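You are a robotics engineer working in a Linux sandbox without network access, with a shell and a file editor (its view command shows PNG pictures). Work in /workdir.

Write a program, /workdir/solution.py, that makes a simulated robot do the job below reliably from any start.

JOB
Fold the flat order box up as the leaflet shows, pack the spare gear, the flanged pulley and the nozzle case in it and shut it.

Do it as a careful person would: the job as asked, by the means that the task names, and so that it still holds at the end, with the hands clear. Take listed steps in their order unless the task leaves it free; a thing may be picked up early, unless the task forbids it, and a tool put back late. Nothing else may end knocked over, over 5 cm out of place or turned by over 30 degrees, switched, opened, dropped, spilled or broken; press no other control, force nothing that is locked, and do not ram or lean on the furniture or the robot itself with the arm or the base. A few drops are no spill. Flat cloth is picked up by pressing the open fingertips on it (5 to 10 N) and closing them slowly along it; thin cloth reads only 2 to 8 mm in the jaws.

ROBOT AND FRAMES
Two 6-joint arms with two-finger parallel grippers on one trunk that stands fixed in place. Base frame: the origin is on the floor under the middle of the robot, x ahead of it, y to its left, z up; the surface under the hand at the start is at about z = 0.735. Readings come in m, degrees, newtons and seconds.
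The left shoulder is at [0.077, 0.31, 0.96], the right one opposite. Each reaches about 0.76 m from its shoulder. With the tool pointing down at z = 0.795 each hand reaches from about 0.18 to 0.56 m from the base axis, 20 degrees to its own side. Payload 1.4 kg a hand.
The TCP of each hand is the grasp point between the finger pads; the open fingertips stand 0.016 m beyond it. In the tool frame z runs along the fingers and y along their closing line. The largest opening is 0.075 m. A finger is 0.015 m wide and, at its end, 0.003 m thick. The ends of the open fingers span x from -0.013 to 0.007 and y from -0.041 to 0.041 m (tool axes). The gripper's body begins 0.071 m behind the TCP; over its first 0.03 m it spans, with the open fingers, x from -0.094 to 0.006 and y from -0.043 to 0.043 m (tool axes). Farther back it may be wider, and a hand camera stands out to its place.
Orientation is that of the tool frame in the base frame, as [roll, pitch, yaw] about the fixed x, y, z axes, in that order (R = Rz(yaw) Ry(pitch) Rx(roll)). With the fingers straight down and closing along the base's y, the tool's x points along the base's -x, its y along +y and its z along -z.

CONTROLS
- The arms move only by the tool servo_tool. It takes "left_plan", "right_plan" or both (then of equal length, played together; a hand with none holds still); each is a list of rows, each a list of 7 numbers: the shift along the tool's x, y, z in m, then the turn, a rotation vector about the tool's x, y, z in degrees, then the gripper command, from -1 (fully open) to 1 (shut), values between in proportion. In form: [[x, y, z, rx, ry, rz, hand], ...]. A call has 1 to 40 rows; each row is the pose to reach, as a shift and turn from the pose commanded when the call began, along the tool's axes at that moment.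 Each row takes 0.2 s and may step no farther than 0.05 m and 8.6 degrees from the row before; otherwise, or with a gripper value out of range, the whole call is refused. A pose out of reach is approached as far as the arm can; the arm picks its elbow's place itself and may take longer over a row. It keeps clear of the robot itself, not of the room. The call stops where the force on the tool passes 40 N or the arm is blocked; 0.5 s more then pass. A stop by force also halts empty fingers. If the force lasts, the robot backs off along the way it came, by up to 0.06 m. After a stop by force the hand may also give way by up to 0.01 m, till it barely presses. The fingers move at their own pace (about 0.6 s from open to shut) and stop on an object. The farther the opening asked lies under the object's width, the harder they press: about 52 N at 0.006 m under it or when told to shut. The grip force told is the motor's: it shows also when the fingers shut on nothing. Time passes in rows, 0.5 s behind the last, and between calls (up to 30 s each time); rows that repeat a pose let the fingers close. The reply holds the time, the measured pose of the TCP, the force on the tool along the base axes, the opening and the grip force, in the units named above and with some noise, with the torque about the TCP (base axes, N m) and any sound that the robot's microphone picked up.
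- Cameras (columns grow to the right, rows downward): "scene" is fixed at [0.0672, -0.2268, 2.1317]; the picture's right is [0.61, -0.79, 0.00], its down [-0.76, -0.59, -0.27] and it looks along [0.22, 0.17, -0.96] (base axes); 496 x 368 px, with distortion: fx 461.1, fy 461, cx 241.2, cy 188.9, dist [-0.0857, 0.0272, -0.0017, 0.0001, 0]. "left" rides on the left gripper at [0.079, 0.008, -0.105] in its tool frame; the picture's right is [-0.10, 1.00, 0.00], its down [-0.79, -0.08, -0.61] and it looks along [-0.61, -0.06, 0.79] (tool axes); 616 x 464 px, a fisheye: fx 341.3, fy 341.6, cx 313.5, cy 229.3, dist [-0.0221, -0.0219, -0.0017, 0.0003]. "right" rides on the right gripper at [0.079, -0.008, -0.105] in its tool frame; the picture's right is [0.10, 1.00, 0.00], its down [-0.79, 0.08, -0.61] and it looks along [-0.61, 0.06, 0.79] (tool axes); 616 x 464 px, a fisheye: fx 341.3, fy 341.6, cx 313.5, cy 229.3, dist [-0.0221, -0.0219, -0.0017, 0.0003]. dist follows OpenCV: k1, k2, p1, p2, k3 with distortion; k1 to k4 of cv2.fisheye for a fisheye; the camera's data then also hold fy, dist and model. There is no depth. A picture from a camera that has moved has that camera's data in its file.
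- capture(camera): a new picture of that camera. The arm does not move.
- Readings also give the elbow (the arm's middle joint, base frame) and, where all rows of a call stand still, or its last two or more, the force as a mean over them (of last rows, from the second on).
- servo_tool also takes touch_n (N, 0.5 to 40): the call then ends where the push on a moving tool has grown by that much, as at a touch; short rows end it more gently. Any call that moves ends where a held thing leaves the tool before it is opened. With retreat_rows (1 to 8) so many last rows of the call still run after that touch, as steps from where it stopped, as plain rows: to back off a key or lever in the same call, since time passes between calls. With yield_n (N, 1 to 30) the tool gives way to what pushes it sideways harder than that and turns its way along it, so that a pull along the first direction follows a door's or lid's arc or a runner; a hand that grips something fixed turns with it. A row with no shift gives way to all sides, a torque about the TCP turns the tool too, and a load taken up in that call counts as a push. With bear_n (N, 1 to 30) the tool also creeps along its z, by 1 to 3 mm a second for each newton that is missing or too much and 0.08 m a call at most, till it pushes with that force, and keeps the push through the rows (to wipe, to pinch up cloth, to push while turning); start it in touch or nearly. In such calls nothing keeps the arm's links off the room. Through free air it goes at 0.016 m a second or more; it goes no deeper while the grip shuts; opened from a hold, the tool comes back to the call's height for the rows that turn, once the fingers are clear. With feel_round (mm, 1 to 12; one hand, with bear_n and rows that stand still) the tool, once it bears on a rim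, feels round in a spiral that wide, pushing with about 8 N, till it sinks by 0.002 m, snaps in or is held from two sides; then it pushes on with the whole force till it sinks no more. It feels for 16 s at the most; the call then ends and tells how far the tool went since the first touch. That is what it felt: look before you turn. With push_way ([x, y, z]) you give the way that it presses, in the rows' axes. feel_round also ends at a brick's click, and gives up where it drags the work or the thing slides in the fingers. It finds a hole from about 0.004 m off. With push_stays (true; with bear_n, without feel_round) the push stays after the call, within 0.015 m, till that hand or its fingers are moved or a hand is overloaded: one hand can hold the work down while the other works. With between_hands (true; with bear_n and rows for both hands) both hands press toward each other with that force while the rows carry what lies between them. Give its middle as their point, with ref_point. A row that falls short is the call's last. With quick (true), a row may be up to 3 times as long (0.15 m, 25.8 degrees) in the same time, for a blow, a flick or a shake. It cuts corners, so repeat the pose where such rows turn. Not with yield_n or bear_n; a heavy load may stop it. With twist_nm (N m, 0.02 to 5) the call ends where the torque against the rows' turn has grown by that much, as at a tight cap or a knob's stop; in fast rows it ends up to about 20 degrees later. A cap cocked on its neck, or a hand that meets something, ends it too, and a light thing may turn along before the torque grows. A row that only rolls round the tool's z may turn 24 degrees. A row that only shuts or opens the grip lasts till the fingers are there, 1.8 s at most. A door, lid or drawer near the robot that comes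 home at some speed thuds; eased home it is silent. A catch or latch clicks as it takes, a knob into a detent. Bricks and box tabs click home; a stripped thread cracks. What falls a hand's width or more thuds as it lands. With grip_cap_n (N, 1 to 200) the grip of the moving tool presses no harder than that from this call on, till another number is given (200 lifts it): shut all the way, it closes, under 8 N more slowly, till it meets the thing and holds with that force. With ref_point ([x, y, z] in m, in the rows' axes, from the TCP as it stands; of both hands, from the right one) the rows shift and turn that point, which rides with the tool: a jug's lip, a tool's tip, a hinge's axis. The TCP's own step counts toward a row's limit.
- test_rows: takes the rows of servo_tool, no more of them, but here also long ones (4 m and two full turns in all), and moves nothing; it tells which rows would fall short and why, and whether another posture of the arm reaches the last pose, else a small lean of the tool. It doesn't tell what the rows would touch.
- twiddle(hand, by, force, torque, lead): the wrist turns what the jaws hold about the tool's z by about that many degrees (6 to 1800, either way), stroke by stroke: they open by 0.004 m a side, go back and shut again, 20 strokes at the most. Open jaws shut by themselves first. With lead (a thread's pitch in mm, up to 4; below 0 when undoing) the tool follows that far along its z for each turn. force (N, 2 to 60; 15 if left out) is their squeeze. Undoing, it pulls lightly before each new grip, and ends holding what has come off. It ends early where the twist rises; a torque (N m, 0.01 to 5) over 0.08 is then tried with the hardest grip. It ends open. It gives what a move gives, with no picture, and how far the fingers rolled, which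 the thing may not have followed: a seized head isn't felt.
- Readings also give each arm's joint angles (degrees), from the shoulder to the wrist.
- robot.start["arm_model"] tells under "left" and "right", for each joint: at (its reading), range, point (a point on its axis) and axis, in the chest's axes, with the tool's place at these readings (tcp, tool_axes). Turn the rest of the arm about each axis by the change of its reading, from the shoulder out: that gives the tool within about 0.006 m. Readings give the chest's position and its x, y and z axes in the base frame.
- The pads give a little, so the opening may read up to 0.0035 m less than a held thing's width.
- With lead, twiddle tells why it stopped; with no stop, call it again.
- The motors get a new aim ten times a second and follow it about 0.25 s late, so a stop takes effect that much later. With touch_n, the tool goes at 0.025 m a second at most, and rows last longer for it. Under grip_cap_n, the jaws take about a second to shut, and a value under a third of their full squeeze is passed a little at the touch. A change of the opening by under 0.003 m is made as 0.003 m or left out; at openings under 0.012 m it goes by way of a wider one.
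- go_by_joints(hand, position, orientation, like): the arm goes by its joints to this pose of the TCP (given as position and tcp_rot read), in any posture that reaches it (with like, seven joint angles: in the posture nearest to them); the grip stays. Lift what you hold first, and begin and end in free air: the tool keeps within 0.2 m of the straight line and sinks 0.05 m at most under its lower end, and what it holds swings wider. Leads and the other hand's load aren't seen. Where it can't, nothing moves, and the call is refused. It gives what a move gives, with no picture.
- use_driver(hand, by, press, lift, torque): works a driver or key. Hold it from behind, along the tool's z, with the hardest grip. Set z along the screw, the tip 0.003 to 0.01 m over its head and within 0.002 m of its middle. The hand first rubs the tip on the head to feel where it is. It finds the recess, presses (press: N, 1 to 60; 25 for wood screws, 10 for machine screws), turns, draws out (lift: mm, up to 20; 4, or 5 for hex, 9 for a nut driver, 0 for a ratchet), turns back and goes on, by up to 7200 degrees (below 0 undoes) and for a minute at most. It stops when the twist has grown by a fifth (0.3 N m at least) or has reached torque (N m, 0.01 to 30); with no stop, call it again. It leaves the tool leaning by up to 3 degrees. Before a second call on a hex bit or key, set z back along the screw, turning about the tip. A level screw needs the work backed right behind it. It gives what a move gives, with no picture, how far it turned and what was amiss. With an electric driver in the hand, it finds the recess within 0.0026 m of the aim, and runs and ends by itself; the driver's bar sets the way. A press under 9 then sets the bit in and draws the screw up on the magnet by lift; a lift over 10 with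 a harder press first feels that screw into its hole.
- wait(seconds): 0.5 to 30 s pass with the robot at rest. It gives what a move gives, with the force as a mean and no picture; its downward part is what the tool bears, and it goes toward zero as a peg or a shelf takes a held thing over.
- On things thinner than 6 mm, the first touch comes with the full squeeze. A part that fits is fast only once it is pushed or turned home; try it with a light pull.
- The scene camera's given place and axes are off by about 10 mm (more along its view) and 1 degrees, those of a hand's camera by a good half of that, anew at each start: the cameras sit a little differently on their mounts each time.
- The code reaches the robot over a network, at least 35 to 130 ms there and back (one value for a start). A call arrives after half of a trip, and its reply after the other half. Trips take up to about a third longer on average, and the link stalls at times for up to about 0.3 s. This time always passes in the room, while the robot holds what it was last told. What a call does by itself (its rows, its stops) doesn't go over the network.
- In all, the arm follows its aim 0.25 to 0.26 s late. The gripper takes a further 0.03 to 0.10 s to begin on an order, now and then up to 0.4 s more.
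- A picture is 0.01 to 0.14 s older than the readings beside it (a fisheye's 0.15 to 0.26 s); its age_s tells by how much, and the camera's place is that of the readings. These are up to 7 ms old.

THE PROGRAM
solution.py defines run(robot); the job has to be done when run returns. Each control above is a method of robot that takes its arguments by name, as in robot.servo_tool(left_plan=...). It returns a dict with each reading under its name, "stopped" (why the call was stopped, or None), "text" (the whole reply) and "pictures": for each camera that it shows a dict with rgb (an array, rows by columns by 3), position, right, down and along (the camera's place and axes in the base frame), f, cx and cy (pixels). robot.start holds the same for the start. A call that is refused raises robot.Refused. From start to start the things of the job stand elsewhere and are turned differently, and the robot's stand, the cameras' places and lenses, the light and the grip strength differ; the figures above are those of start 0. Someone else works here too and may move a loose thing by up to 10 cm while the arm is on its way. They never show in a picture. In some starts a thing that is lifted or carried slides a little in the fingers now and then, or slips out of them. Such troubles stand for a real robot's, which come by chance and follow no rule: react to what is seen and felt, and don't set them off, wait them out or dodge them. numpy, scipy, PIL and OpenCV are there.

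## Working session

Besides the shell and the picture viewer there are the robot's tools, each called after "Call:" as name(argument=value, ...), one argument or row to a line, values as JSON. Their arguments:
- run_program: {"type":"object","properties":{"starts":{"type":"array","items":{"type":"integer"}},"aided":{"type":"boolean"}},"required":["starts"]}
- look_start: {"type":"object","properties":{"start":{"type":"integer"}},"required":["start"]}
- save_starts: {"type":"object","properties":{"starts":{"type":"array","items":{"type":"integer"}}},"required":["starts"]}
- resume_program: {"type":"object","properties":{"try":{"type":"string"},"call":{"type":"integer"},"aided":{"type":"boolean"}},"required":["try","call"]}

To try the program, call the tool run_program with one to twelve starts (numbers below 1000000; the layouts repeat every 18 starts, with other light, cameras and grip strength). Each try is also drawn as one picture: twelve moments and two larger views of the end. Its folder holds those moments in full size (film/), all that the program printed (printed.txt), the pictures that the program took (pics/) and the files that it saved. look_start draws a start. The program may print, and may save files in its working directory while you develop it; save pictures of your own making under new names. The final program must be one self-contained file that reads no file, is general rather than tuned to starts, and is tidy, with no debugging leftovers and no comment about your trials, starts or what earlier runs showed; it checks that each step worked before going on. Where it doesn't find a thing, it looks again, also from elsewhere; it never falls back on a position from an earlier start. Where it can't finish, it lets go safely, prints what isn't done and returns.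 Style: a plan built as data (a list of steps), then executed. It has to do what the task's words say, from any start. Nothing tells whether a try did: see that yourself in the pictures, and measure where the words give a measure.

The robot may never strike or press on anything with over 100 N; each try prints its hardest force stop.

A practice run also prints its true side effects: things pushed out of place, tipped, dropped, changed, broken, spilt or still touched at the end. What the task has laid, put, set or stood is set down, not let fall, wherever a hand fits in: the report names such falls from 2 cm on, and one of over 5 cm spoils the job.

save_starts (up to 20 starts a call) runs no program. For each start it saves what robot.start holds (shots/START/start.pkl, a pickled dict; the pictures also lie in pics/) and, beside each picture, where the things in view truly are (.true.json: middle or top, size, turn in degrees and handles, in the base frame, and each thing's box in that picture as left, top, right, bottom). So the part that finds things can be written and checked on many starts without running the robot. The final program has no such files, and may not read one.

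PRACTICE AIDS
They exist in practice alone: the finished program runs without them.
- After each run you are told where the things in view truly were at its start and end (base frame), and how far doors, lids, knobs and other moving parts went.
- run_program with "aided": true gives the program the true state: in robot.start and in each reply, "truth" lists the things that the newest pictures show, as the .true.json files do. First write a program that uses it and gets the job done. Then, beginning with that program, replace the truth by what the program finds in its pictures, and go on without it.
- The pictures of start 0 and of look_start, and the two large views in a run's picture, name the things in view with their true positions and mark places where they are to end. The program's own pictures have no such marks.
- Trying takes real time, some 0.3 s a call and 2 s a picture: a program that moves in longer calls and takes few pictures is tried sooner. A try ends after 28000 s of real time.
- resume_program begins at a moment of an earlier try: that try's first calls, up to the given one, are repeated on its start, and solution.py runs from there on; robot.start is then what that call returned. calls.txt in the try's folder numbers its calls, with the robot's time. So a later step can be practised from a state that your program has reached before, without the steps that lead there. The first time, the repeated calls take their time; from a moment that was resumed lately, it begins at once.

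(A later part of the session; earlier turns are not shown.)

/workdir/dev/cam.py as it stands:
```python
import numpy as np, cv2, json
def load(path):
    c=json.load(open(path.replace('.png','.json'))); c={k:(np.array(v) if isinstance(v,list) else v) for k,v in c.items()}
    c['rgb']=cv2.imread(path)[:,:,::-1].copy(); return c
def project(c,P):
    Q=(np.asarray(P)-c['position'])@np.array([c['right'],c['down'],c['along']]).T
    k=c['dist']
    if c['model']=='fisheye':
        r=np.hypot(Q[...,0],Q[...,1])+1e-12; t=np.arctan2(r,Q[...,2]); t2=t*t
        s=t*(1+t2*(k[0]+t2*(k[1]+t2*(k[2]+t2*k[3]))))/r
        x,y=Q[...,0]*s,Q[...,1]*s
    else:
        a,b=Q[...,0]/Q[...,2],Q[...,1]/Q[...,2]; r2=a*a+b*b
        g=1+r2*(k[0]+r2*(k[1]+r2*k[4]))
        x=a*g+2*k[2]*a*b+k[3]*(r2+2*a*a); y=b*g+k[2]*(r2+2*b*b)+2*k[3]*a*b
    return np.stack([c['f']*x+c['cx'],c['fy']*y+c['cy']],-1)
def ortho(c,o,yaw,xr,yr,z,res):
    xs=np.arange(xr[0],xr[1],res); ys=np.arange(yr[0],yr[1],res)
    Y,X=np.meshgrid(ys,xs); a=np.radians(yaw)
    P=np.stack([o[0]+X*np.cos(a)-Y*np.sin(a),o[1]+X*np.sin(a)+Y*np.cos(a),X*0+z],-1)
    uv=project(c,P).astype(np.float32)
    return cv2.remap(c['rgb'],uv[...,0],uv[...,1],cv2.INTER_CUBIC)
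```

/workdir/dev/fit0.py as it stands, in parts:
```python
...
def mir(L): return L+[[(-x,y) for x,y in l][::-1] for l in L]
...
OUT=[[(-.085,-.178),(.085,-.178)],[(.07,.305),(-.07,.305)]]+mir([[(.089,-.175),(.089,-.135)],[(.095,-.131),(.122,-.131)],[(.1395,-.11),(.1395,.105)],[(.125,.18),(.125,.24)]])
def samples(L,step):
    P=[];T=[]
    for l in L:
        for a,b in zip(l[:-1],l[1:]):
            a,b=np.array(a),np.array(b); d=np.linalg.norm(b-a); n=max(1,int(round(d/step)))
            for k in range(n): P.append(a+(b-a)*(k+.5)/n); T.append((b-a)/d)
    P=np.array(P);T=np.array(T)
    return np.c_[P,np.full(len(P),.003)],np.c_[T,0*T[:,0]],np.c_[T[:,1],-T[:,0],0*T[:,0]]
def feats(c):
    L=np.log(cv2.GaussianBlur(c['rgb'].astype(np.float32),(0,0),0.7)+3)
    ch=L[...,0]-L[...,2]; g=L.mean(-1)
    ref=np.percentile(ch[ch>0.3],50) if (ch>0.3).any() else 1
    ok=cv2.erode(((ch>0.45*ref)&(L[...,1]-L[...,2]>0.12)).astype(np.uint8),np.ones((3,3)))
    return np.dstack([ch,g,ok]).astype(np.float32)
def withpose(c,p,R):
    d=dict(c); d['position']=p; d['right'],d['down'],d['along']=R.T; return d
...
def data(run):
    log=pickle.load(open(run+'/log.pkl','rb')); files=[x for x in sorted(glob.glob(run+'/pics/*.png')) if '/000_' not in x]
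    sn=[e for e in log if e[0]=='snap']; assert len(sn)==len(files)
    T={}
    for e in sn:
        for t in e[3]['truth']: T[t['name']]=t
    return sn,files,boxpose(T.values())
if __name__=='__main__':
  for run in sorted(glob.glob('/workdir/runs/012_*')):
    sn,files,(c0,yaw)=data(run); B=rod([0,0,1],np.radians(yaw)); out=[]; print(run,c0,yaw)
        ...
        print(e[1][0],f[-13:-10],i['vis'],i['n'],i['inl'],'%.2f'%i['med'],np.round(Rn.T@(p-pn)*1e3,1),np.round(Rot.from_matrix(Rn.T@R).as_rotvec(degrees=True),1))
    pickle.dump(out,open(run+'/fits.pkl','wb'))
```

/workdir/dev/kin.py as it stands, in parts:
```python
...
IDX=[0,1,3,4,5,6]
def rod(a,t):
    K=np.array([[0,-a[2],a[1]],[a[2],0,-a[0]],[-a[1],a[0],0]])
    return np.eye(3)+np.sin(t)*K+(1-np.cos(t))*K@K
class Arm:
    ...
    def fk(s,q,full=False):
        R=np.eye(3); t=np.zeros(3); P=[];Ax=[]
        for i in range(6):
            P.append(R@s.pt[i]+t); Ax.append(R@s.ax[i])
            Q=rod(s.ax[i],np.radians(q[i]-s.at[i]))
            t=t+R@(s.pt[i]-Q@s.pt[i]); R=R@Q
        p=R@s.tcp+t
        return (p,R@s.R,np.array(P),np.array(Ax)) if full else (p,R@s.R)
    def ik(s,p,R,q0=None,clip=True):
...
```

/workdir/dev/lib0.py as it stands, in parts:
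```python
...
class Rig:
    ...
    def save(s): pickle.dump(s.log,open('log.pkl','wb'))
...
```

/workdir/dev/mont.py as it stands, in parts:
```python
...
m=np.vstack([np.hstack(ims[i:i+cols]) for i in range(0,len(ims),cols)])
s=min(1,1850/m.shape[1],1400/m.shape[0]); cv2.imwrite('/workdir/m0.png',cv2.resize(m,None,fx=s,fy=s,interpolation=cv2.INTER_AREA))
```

```bash
cd /workdir; python3 dev/fit0.py > /dev/null; cat > dev/avg.py <<'EOF'
from fit0 import *
res=0.0003; xr=(-0.01,0.15); yr=(-0.19,0.32)
acc=0;wt=0
for run in sorted(glob.glob('/workdir/runs/012_*')):
    for h,f,p,R,i in pickle.load(open(run+'/fits.pkl','rb')):
        if i['inl']<90: continue
        c=withpose(load(f),p,R); F=feats(c); F[...,1]-=cv2.GaussianBlur(F[...,1]*F[...,2],(0,0),12)/(cv2.GaussianBlur(F[...,2],(0,0),12)+1e-6); F[...,0]-=np.median(F[...,0][F[...,2]>0])
        for sg in (1,-1):
            Y,X=np.meshgrid(np.arange(*yr,res),np.arange(*xr,res)); P=np.stack([sg*X,Y,X*0+.003],-1)
            uv=project(c,P).astype(np.float32); V=cv2.remap(F,uv[...,0],uv[...,1],cv2.INTER_LINEAR)
            d=np.linalg.norm(P-p,axis=-1); w=(V[...,2]>0.99)*(p[2]/d)**4/d**2
            acc=acc+V[...,:2]*w[...,None]; wt=wt+w
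A=acc/wt[...,None]
n=lambda a,lo,hi: cv2.cvtColor(np.clip((a-lo)/(hi-lo)*255,0,255).astype(np.uint8),cv2.COLOR_GRAY2BGR)
ims=[n(A[...,0],-0.1,0.3),n(A[...,1],-0.25,0.1)]
for im in ims:
    for y in np.arange(-0.18,0.32,0.01):
        for x in np.arange(0,0.15,0.01): cv2.circle(im,(int(round((y-yr[0])/res)),int(round((x-xr[0])/res))),1,(0,0,255),-1)
        if round(y*100)%2==0: cv2.putText(im,'%d'%round(y*1000),(int((y-yr[0])/res)-12,20),0,0.45,(0,255,0),1)
    for x in np.arange(0,0.15,0.01): cv2.putText(im,'%d'%round(x*1000),(0,int((x-xr[0])/res)+4),0,0.45,(0,255,0),1)
cv2.imwrite('/workdir/m0.png',np.vstack(ims)); np.save('/workdir/dev/avg.npy',A)
from scipy.signal import find_peaks
def prof(ch,x0,x1,y0,y1,order):
    a=A[int((x0-xr[0])/res):int((x1-xr[0])/res),int((y0-yr[0])/res):int((y1-yr[0])/res),ch]
    ax=0 if x1-x0<y1-y0 else 1; v=a.mean(1-ax if False else ax); o=(y0 if ax==0 else x0); lo=(yr[0] if ax==0 else xr[0]); o=lo+int((o-lo)/res)*res
    r=gaussian_filter1d(v,3,order=order); r=np.abs(r) if order==1 else r
    pk,_=find_peaks(r,height=r.max()*0.3); return np.round((o+pk*res)*1e3,1)
print('creases y',prof(1,0.0,0.025,-0.17,0.3,2)); print('edges y',prof(0,0.0,0.025,-0.189,0.319,1))
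print('ear creases',prof(1,0.1,0.13,-0.1,0.1,2),'ear ends',prof(0,0.1,0.115,-0.15,0.14,1))
for y in (-0.16,-0.1,0,0.09,0.21,0.285): print(y,'x crease',prof(1,0.02,0.149,y-.008,y+.008,2),'edge',prof(0,0.02,0.149,y-.008,y+.008,1))
print('slot',prof(0,0.04,0.055,-0.09,-0.05,1),prof(0,0,0.085,-0.0715,-0.0685,1))
EOF
cd dev; python3 avg.py
```

```text
creases y [-131.8 -124.3 -110.8 -103.3  -87.7  -76.3  -62.2   22.7   60.8   76.7   92.6  124.7  139.4  147.2  154.7  162.2  177.5  192.5  222.8  230.3  245.   266.6]
edges y [-177.7  305. ]
ear creases [-72.7  20.   73.4] ear ends [-132.4  129.5]
-0.16 x crease [88.7] edge [87.5]
-0.1 x crease [ 94.4 139.1] edge [ 93.2  95.3 138.2]
0 x crease [140.3] edge [139.4]
0.09 x crease [ 92.6 138.2] edge [ 91.4  94.1 137.3]
0.21 x crease [126.5] edge [125.6]
0.285 x crease [76.4] edge [ 75.5 146.3]
slot [-71.5 -67.6] [32.3 68.6]
```

View /workdir/m0.png

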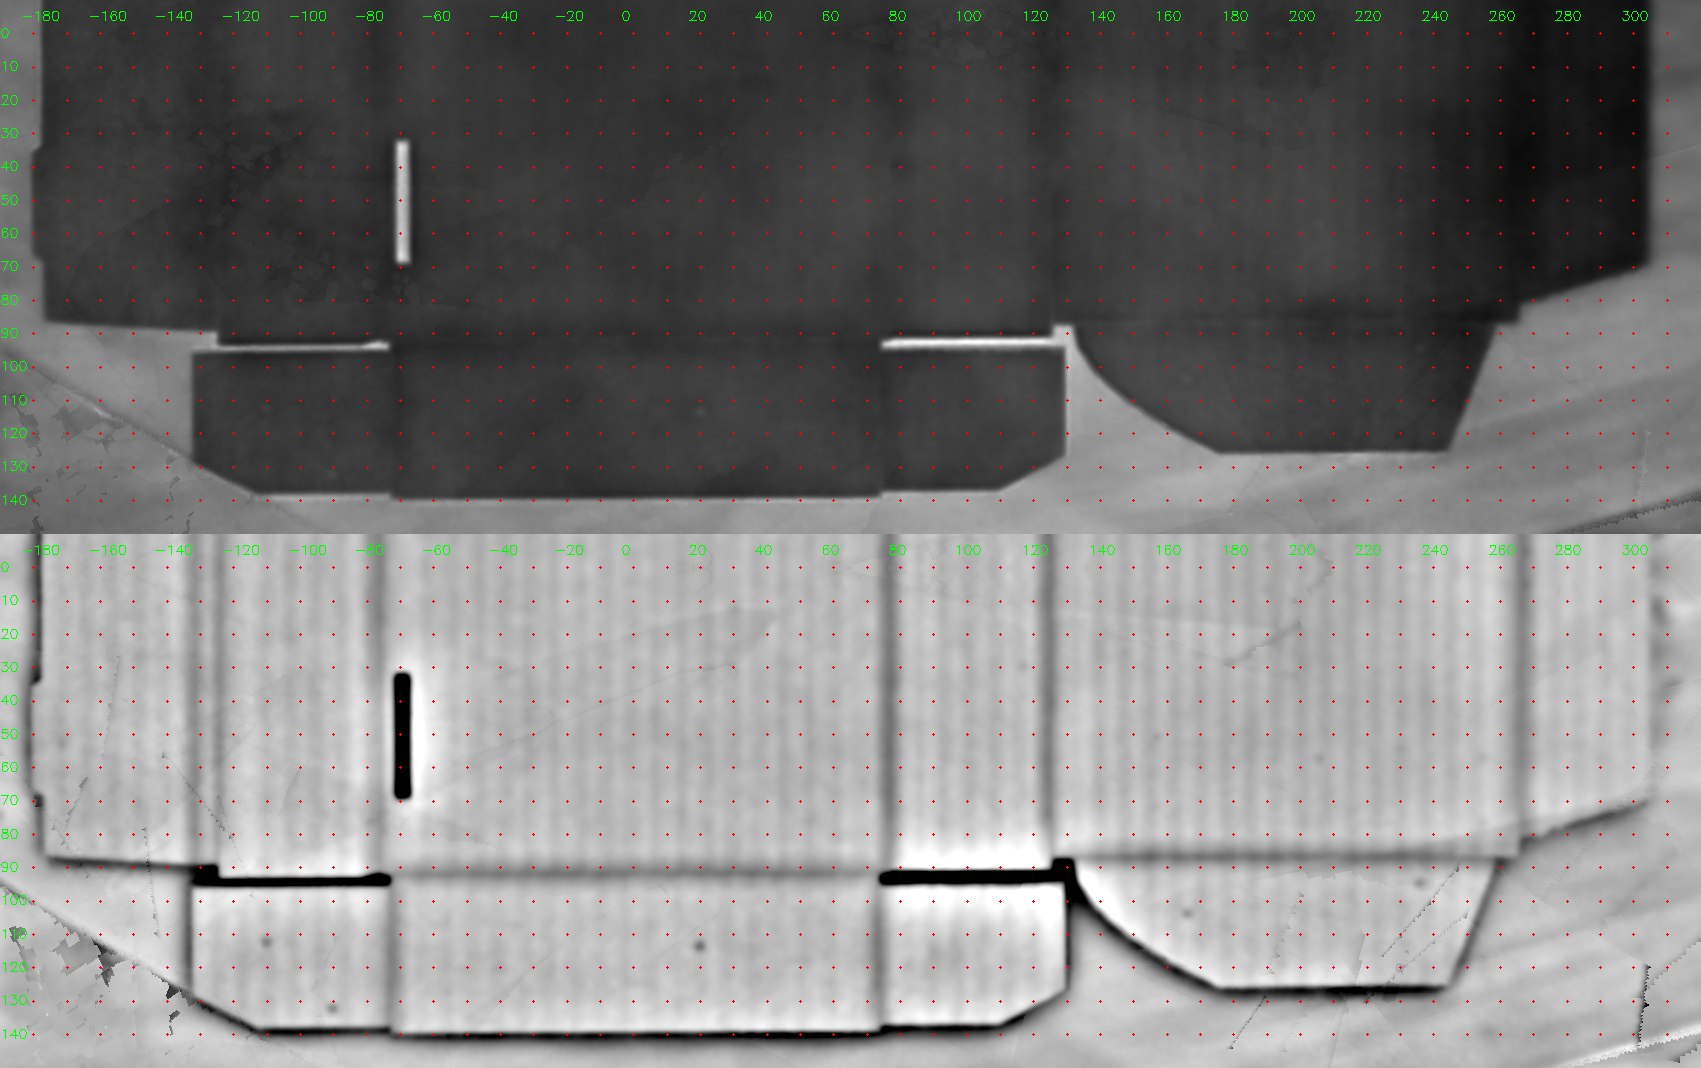

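```bash
cd /workdir/dev; python3 - <<'EOF'
s=open('fit0.py').read()
i=s.index('CREASE='); j=s.index('def samples')
s=s[:i]+'''CREASE=[[(-.088,y),(.088,y)] for y in (-.0765,.0765,.1245)]+[[(-.08,.2665),(.08,.2665)]]+mir([[(.0915,-.07),(.0915,.07)],[(.098,-.073),(.136,-.073)],[(.098,.0735),(.136,.0735)],[(.087,.135),(.087,.255)]])
OUT=[[(-.032,-.1777),(.032,-.1777)],[(.068,.305),(-.068,.305)]]+mir([[(.036,-.1815),(.066,-.1815)],[(.07,-.1777),(.085,-.1777)],[(.0867,-.175),(.089,-.137)],[(.097,-.1324),(.128,-.1324),(.1382,-.113),(.1382,-.075)],[(.1394,-.072),(.1394,.072)],[(.1373,.076),(.1373,.110),(.1265,.1295),(.105,.1295)],[(.107,.144),(.117,.159),(.1256,.175),(.1256,.244),(.089,.2578)],[(.0805,.268),(.0705,.303)]])
'''+s[j:]
open('fit0.py','w').write(s)
EOF
python3 fit0.py > /dev/null; cat > kfit.py <<'EOF'
from fit0 import *
MASS=[(1,0.5,1.5),(2,0.5,1.0)]
def grav(a,q):
    p,R,P,Ax=a.fk(q,True)
    pts=[(1,(P[1]+P[2])/2,1.47),(2,(P[2]+P[3])/2,0.98),(3,P[4],0.47),(4,P[5],0.40),(5,p+R@[-0.035,0,-0.10],0.6)]
    return np.array([sum(Ax[j]@np.cross(c-P[j],[0,0,-9.81*m]) for k,c,m in pts if k>=j) for j in range(6)])
def loadrun(run,h):
    st=pickle.load(open('/workdir/shots/%s/start.pkl'%run.split('start')[-1],'rb')); a=Arm(st,h)
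    sn,files,(c0,yaw)=data(run); B=rod([0,0,1],np.radians(yaw)); fits={x[1]:x for x in pickle.load(open(run+'/fits.pkl','rb'))}
    log=pickle.load(open(run+'/log.pkl','rb')); mv=[e for i,e in enumerate(log[:-1]) if log[i+1][0]=='snap']
    D=[]; qprev=None
    for e,f,m in zip(sn,files,mv):
        if e[1]!=h: continue
        r=e[2]; c=load(f); _,_,p,R,i=fits[f]
        pm=np.array(r[h+'_position']); Rm=Rot.from_euler('xyz',r[h+'_tcp_rot'],degrees=True).as_matrix()
        Rc=Rot.from_matrix(np.array([c['right'],c['down'],c['along']]).T).as_matrix()
        q,_=a.ik(pm,Rm,np.array(r[h+'_joint angles'])[IDX]); qc,_=a.ik(*m[1],q)
        if qprev is None: qprev=a.at
        if i['inl']>80: D.append(dict(q=q,qc=qc,dq=q-qprev,g=grav(a,q),mp=Rm.T@(c['position']-pm),mR=Rm.T@Rc,p=c0+B@p,R=B@R,c=c,i=i,f=f,w=r[h+'_gripper_width']))
        qprev=q
    return a,D,c0,B
if __name__=='__main__':
  for run in sorted(glob.glob('/workdir/runs/012_*')):
   for h in ('right','left'):
    a,D,c0,B=loadrun(run,h); mp=np.median([d['mp'] for d in D],0); mR=Rot.from_matrix([d['mR'] for d in D]).mean().as_matrix()
    print(run[-7:],h,len(D),mp,np.std([d['mp'] for d in D],0))
    for mode in ('off','off+flex','off+flex+lash','off+flex+lash+dir','off+flex+lash+base','off+flex+lash+gain'):
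        def model(x,d):
            q=d['q']+x[:6]
            if 'flex' in mode: q=q+x[12:18]*d['g']
            if 'lash' in mode: q=q+x[18:24]*np.tanh(d['g']/0.05)
            if 'dir' in mode: q=q-x[24:30]*np.sign(d['dq'])
            if 'gain' in mode: q=q+x[24:30]*(d['q']-[30,40,90,20,90,0])/57.3
            p,R=a.fk(q); p,R=p+R@(mp+x[6:9]*1e-3),R@mR@Rot.from_rotvec(x[9:12],degrees=True).as_matrix()
            if 'base' in mode: Q=Rot.from_rotvec(x[27:30],degrees=True).as_matrix(); p,R=Q@(p-a.pt[0])+a.pt[0]+x[24:27]*1e-3,Q@R
            return p,R
        def errs(x):
            E=[]
            for d in D:
                p,R=model(x,d); tip=d['p']+d['R']@(mR.T@([0,0,0.016]-mp)); tm=p+R@(mR.T@([0,0,0.016]-mp))
                E.append(np.r_[(tm-tip)*1e3,Rot.from_matrix(R@d['R'].T).as_rotvec(degrees=True)])
            return np.array(E)
        sig=np.r_[[3]*6,[5]*3,[1]*3,[1]*6,[1]*6,[3]*6]
        o=least_squares(lambda x:np.r_[(errs(x)*[1,1,1,4,4,4]).ravel()/0.7,x/sig],np.zeros(30),loss='soft_l1')
        print('  %-20s'%mode,'rms',errs(o.x).std(0).round(2),'off',o.x[:6].round(1),'cam',o.x[6:12].round(1)); 
        if 'flex' in mode: print(' '*22,'flex',o.x[12:18].round(2),'lash',o.x[18:24].round(2),'x',o.x[24:].round(2))
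EOF
time python3 kfit.py 2>&1 | head -50
```

```text
start12 right 22 [ 0.0791 -0.0075 -0.1058] [0.0004 0.0004 0.0002]
  off                  rms [2.42 1.77 3.09 0.35 0.28 0.18] off [ 0.9 -2.   3.2 -4.3  1.2 -1.3] cam [ 7.8 -1.3 -1.7  0.6  0.2  0.1]
  off+flex             rms [1.14 1.79 1.19 0.38 0.42 0.17] off [ 0.9 -4.3  2.8 -3.9  1.3 -1.3] cam [ 7.3 -0.8  1.5  0.6  0.4  0.2]
                       flex [-0.    0.22  0.09  0.5   1.27  0.17] lash [0. 0. 0. 0. 0. 0.] x [0. 0. 0. 0. 0. 0.]
  off+flex+lash        rms [1.15 1.67 1.18 0.43 0.4  0.16] off [ 0.9 -4.   2.6 -3.8  1.3 -1.3] cam [ 7.4 -0.7  1.6  0.5  0.4  0.2]
                       flex [ 0.    0.23  0.09  0.55  0.17 -0.01] lash [-0.   -0.28  0.22 -0.06  0.22  0.15] x [0. 0. 0. 0. 0. 0.]
  off+flex+lash+dir    rms [1.28 1.42 1.1  0.42 0.38 0.1 ] off [ 0.9 -3.9  2.7 -3.9  1.3 -1.3] cam [ 7.3 -0.9  0.9  0.5  0.3  0.1]
                       flex [ 0.    0.22  0.08  0.39  0.11 -0.02] lash [-0.   -0.27  0.23 -0.08  0.23 -0.07] x [0.11 0.08 0.1  0.12 0.06 0.12]
  off+flex+lash+base   rms [0.59 1.22 0.67 0.27 0.25 0.19] off [ 0.2 -0.9  1.  -3.4  1.4 -1.7] cam [7.4 0.1 5.6 0.6 0.4 0. ]
                       flex [-0.    0.12  0.    0.74  1.08 -0.01] lash [-0.   -0.09  0.1   0.03  0.13  0.13] x [-8.59  0.34  1.06  0.57 -1.23  0.23]
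  off+flex+lash+gain   rms [1.11 1.58 1.32 0.33 0.27 0.2 ] off [ 1.  -0.   4.1 -5.1  1.2 -1.4] cam [ 7.3 -0.5  1.   0.6  0.4  0.1]
                       flex [ 0.   -0.25 -0.1   1.82 -0.31 -0.  ] lash [-0.   -0.    0.28  0.03  0.01  0.29] x [ 0.48  2.47 -1.01  0.4  -0.28  0.06]
start12 left 19 [ 0.0796  0.0074 -0.1054] [0.0003 0.0005 0.0005]
  off                  rms [2.11 1.68 2.22 0.37 0.31 0.21] off [ 1.9 -0.5  1.5 -3.7  3.   1.6] cam [-0.3  1.6 -9.4 -0.4  0.2 -0.2]
  off+flex             rms [1.58 1.72 1.44 0.42 0.26 0.23] off [ 1.8 -2.2  2.9 -3.2  2.8  1.6] cam [-0.1  1.7 -7.5 -0.2  0.3 -0.2]
                       flex [ 0.    0.11 -0.18 -0.61 -0.22  0.02] lash [0. 0. 0. 0. 0. 0.] x [0. 0. 0. 0. 0. 0.]
  off+flex+lash        rms [1.57 1.71 1.45 0.42 0.25 0.23] off [ 1.8 -2.   2.7 -2.9  2.8  1.6] cam [-0.1  1.7 -7.3 -0.2  0.3 -0.2]
                       flex [-0.    0.12 -0.18 -0.61 -0.64 -0.  ] lash [ 0.   -0.19  0.23 -0.24  0.07  0.04] x [0. 0. 0. 0. 0. 0.]
  off+flex+lash+dir    rms [1.31 1.69 1.46 0.42 0.25 0.2 ] off [ 1.9 -2.   1.9 -3.   2.8  1.6] cam [-0.3  1.6 -7.7 -0.3  0.3 -0.2]
                       flex [ 0.    0.12 -0.03 -0.48 -0.12 -0.01] lash [ 0.   -0.19  0.18 -0.24  0.01 -0.08] x [ 0.12  0.04 -0.02 -0.05 -0.    0.02]
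  off+flex+lash+base   rms [1.02 0.79 0.81 0.18 0.18 0.23] off [ 0.3  0.1  0.8 -3.   1.7  1. ] cam [ 0.4  3.5 -5.7 -0.3  0.2 -0.3]
                       flex [ 0.    0.07 -0.11 -0.03 -0.9   0.01] lash [-0.    0.01  0.09 -0.24  0.18  0.13] x [-11.71  -3.22   1.57  -0.11  -1.09  -0.28]
  off+flex+lash+gain   rms [1.72 1.44 1.51 0.42 0.25 0.21] off [ 2.  -0.1  3.  -3.5  2.9  1.6] cam [-0.1  1.6 -8.6 -0.3  0.2 -0.2]
                       flex [-0.   -0.07 -0.25 -0.1   0.08  0.01] lash [-0.   -0.01  0.24 -0.26  0.32  0.2 ] x [-0.32  0.61 -0.55 -0.09  1.05  0.11]
_start3 right 21 [ 0.0786 -0.0077 -0.1055] [0.0005 0.0008 0.0003]
  off                  rms [3.3  2.09 1.33 0.57 0.45 0.23] off [ 0.6  0.5 -1.4  2.3  1.8 -3.7] cam [-4.  -0.4  7.8 -0.8  0.8  0.2]
  off+flex             rms [1.84 1.94 1.21 0.65 0.59 0.23] off [ 0.4  0.8 -1.8  1.7  1.6 -3.8] cam [-4.1  0.1  7.4 -0.6  0.6  0.1]
                       flex [-0.   -0.02  0.04  1.17 -0.84 -0.24] lash [0. 0. 0. 0. 0. 0.] x [0. 0. 0. 0. 0. 0.]
  off+flex+lash        rms [1.75 1.89 1.19 0.68 0.6  0.24] off [ 0.4  0.8 -1.6  1.6  1.6 -3.8] cam [-4.2  0.1  7.1 -0.6  0.7  0.1]
                       flex [-0.   -0.03  0.04  1.15 -0.24 -0.01] lash [-0.    0.09 -0.16  0.1  -0.15 -0.23] x [0. 0. 0. 0. 0. 0.]
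  off+flex+lash+dir    rms [1.59 1.3  1.32 0.66 0.59 0.29] off [ 0.5  1.  -1.8  1.5  1.6 -3.8] cam [-3.7  0.2  6.1 -0.6  0.6  0.1]
                       flex [ 0.   -0.04  0.06  1.07  0.23 -0.02] lash [ 0.    0.11 -0.17  0.1  -0.21 -0.38] x [ 0.18 -0.08 -0.11 -0.07  0.03 -0.02]
  off+flex+lash+base   rms [1.13 1.46 1.19 0.52 0.34 0.18] off [ 0.2 -0.1  0.4  1.2  1.7 -3.8] cam [-4.  -0.4  4.4 -0.9  0.7  0.2]
                       flex [0.   0.11 0.14 0.91 0.3  0.02] lash [ 0.   -0.01  0.04  0.01  0.33  0.35] x [12.32  2.75 -1.34  0.4  -1.71  0.24]
  off+flex+lash+gain   rms [1.29 1.66 1.17 0.62 0.64 0.27] off [ 0.3 -2.  -3.7  2.8  1.6 -3.8] cam [-4.1 -0.1  7.  -0.7  0.6  0.1]
                       flex [-0.    0.31  0.4  -0.39 -0.21 -0.  ] lash [-0.   -0.19 -0.27  0.16  0.29 -0.34] x [-0.64 -1.91  0.77 -0.81  0.83  0.01]
_start3 left 19 [ 0.079   0.0082 -0.105 ] [0.0007 0.0005 0.0003]
  off                  rms [2.01 1.43 1.72 0.24 0.44 0.27] off [ 0.1 -0.1  1.1 -1.1  0.3 -1.6] cam [ 1.9 -1.4 -3.7  0.  -0.3  0.2]
  off+flex             rms [1.9  1.37 1.56 0.26 0.42 0.26] off [ 0.  -1.4  1.8 -1.7  0.2 -1.6] cam [ 2.  -1.4 -2.2  0.  -0.3  0.2]
                       flex [-0.    0.09 -0.09  0.67  0.47 -0.04] lash [0. 0. 0. 0. 0. 0.] x [0. 0. 0. 0. 0. 0.]
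  off+flex+lash        rms [1.88 1.39 1.58 0.26 0.43 0.24] off [ 0.  -1.4  1.7 -1.6  0.2 -1.6] cam [ 1.9 -1.4 -1.9  0.  -0.3  0.2]
                       flex [-0.    0.09 -0.09  0.73 -0.39  0.  ] lash [-0.   -0.14  0.16 -0.16  0.15 -0.02] x [0. 0. 0. 0. 0. 0.]
  off+flex+lash+dir    rms [1.71 1.31 1.57 0.24 0.45 0.25] off [ 0.  -1.2  0.7 -1.7  0.3 -1.6] cam [ 1.8 -1.6 -2.5  0.  -0.3  0.2]
                       flex [ 0.    0.08  0.08  0.94 -0.3   0.  ] lash [-0.   -0.12  0.07 -0.17  0.1  -0.2 ] x [ 0.08 -0.04 -0.13 -0.12  0.03  0.12]
  off+flex+lash+base   rms [1.37 0.84 1.   0.28 0.31 0.17] off [-0.3 -0.6  2.5 -1.3 -0.9 -1.7] cam [ 2.4 -0.8 -4.1 -0.1 -0.2  0.1]
                       flex [ 0.    0.1  -0.17  0.19 -0.03  0.01] lash [ 0.   -0.06  0.22 -0.13  0.19  0.16] x [-1.53 -6.8  -0.55 -0.15 -1.43  0.35]
  off+flex+lash+gain   rms [1.75 1.38 1.41 0.26 0.4  0.27] off [ 0.1 -4.5  2.  -0.7  0.3 -1.6] cam [ 1.9 -1.5 -3.1  0.  -0.3  0.1]
                       flex [ 0.    0.42 -0.21 -0.13 -0.35  0.03] lash [-0.   -0.29  0.19 -0.08  0.15  0.45] x [-0.23 -1.92  0.33 -0.12  0.09  0.17]
_start7 right 22 [ 0.0789 -0.008  -0.1054] [0.0004 0.0006 0.0003]
  off                  rms [1.12 1.66 1.46 0.67 0.5  0.23] off [-1.  -0.3  0.4 -0.2 -1.9  0.8] cam [ 2.1  3.1  6.8 -0.7  0.2 -0. ]
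real	0m46.591s
user	0m46.682s
sys	0m0.104s
```

```bash
cd /workdir; ls; ls dev runs; cat dev/kin.py dev/lib0.py
```

```text
dev
m0.png
m1.png
pics
runs
shots
solution.py
start0
dev:
an1.py
avg.npy
avg.py
cam.py
fit0.py
kfit.py
kin.py
lib0.py
mk.sh
mont.py
p1.py
p2.py
p3.py

runs:
002_start3
003_start3
004_start3
005_start3
006_start3
007_start3
008_start3
009_start3
010_start3
011_start3
012_start12
012_start3
012_start7
import numpy as np, pickle
from scipy.spatial.transform import Rotation as Rot
IDX=[0,1,3,4,5,6]
def rod(a,t):
    K=np.array([[0,-a[2],a[1]],[a[2],0,-a[0]],[-a[1],a[0],0]])
    return np.eye(3)+np.sin(t)*K+(1-np.cos(t))*K@K
class Arm:
    def __init__(s,start,h):
        m=start['arm_model'][h]; c=np.array(start['chest position']); A=np.array(start['chest axes']).T
        s.at=np.array(m['at'])[IDX]; s.rng=np.array(m['range'])[IDX]
        s.pt=np.array(m['point'])[IDX]@A.T+c; s.ax=np.array(m['axis'])[IDX]@A.T
        s.ax/=np.linalg.norm(s.ax,axis=1)[:,None]
        s.tcp=A@np.array(m['tcp'])+c; s.R=Rot.from_matrix(A@np.array(m['tool_axes']).T).as_matrix()
    def fk(s,q,full=False):
        R=np.eye(3); t=np.zeros(3); P=[];Ax=[]
        for i in range(6):
            P.append(R@s.pt[i]+t); Ax.append(R@s.ax[i])
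            Q=rod(s.ax[i],np.radians(q[i]-s.at[i]))
            t=t+R@(s.pt[i]-Q@s.pt[i]); R=R@Q
        p=R@s.tcp+t
        return (p,R@s.R,np.array(P),np.array(Ax)) if full else (p,R@s.R)
    def ik(s,p,R,q0=None,clip=True):
        q=np.array(s.at if q0 is None else q0,float)
        for it in range(60):
            pp,RR,P,Ax=s.fk(q,True)
            e=np.r_[p-pp,0.2*Rot.from_matrix(R@RR.T).as_rotvec()]
            if np.linalg.norm(e)<1e-5: break
            J=np.vstack([np.cross(Ax,pp-P).T,0.2*Ax.T])
            d=np.degrees(np.linalg.solve(J.T@J+1e-5*np.eye(6),J.T@e))
            q+=d*min(1,20/np.abs(d).max())
            if clip: q=np.clip(q,s.rng[:,0],s.rng[:,1])
        return q,np.linalg.norm(e)
    def margin(s,q): return np.min(np.r_[q-s.rng[:,0],s.rng[:,1]-q])

def Rx(a): return rod([1,0,0],np.radians(a))
def Ry(a): return rod([0,1,0],np.radians(a))
def Rz(a): return rod([0,0,1],np.radians(a))
DOWN=np.diag([-1.,1,-1])
def ori(az,tilt,roll): return Rz(az)@Ry(-tilt)@DOWN@Rz(roll)
def rv(R): return Rot.from_matrix(R).as_rotvec(degrees=True)
def fromrv(w): return Rot.from_rotvec(w,degrees=True).as_matrix()
SH={'left':np.array([0.06,0.3]),'right':np.array([0.06,-0.3])}
def azim(h,p): d=np.array(p[:2])-SH[h]; return np.degrees(np.arctan2(d[1],d[0]))
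np.set_printoptions(precision=4,suppress=True,linewidth=200)
class Rig:
    def __init__(s,robot):
        s.robot=robot; s.r=robot.start; s.arm={h:Arm(robot.start,h) for h in SH}
        s.cmd={h:s.meas(h) for h in SH}; s.g={h:-1 for h in SH}; s.T={}; s.note(s.r); s.log=[]
    def note(s,r):
        t=r.get('truth')
        if t:
            if isinstance(t,dict): t=t.get('things',t)
            s.seen=[x['name'] for x in t]
            for x in t: s.T[x['name']]=x
    def meas(s,h): return np.array(s.r[h+'_position']),Rot.from_euler('xyz',s.r[h+'_tcp_rot'],degrees=True).as_matrix()
    def q(s,h): return np.array(s.r[h+'_joint angles'])[IDX]
    def force(s,h):
        a=s.arm[h]; qm,_=a.ik(*s.meas(h),s.q(h)); qc,_=a.ik(*s.cmd[h],qm)
        pp,RR,P,Ax=a.fk(qm,True); pp=pp+RR[:,2]*0.016; Jv=np.cross(Ax,pp-P)
        tau=np.radians(qc-qm)*[80,80,80,10,10,10]; w=1/np.array([.3,1,.6,.1,.08,.08])
        return -np.linalg.lstsq(Jv*w[:,None],tau*w,rcond=None)[0]
    def touch(s,h,d,far=0.03,n=2.0,tag='touch'):
        p,R=s.cmd[h]; s.play({h:s.line(h,[(p+np.array(d)*far,R,None)],0.003)},tag,touch_n=n)
    def W(s,x,y,z):
        b=s.T['flat order box']; c=np.array(b['centre']); c[2]=0.735
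        return c+Rz(b['yaw'])@np.array([x,y,z])
    def fix(s,h,p,n=3,tol=0.0005,tag='fix'):
        for k in range(n):
            e=p-s.meas(h)[0]
            if np.abs(e).max()<tol: break
            s.go(h,s.cmd[h][0]+e,tag=tag)
    def angles(s):
        ab=lambda n:''.join(w[0] for w in n[15:].split())
        b=s.T.get('flat order box',{})
        return ' '.join('%s=%.0f'%(ab(n),t['now']) for n,t in s.T.items() if 'now' in t and n in s.seen and abs(t['now'])>0.4)+' box %s %s t%s'%(b.get('centre'),b.get('yaw'),b.get('tilt'))
    def play(s,paths,tag='',**kw):
        n=max(len(v) for v in paths.values())
        for k in range(0,n,40):
            a={}
            for h,v in paths.items():
                v=(list(v)+[v[-1]]*n)[:n][k:k+40]; p0,R0=s.cmd[h]
                a[h+'_plan']=[[float(x) for x in np.r_[R0.T@(p-p0),rv(R0.T@R),g]] for p,R,g in v]
                s.cmd[h]=v[-1][:2]; s.g[h]=v[-1][2]
            s.r=s.robot.servo_tool(**a,**kw); s.note(s.r)
            odd=[l for l in s.r['text'].split('\n') if not l.startswith(('left_','right_','chest','time','left joints','right joints','stops so far'))]
            for h in paths:
                p,R=s.meas(h); s.log.append((h,s.cmd[h],{k:v for k,v in s.r.items() if k!='pictures'}))
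                print('%5.1f %s %s p'%(s.r['time'],tag,h[0]),p,'e',np.round((s.cmd[h][0]-p)*1e3,1),np.round(rv(s.cmd[h][1]@R.T),1),'F',s.force(h).round(1),'w',s.r[h+'_gripper_width'],'|',s.angles())
            if odd or s.r['stopped']: print('   !!',s.r['stopped'],odd)
            if s.r['stopped'] or any('reach' in l or 'short' in l for l in odd):
                for h in paths: s.cmd[h]=s.meas(h)
                break
    def line(s,h,way,v=0.03,w=7):
        p0,R0=s.cmd[h]; g0=s.g[h]; out=[]
        for it in way:
            p,R,g=it[:3]; vv=it[3] if len(it)>3 else v
            p=p0 if p is None else np.array(p,float); R=R0 if R is None else R; g=g0 if g is None else g
            d=rv(R0.T@R); n=int(max(np.linalg.norm(p-p0)/vv,np.linalg.norm(d)/w))+1
            out+=[(p0+(p-p0)*k/n,R0@fromrv(d*k/n),g0+(g-g0)*k/n) for k in range(1,n+1)]
            p0,R0,g0=p,R,g
        return out
    def go(s,h,p=None,R=None,g=None,v=0.03,tag='',**kw): s.play({h:s.line(h,[(p,R,g)],v)},tag,**kw)
    def snap(s,c):
        r=s.robot.capture(camera=c); s.note(r); s.log.append(('snap',c,{k:v for k,v in s.r.items() if k!='pictures'},{k:v for k,v in r.items() if k!='pictures'})); return r['pictures'][c]
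    def save(s): pickle.dump(s.log,open('log.pkl','wb'))
def grip(w): return float(np.clip(1-2*w/0.075,-1,1))
```

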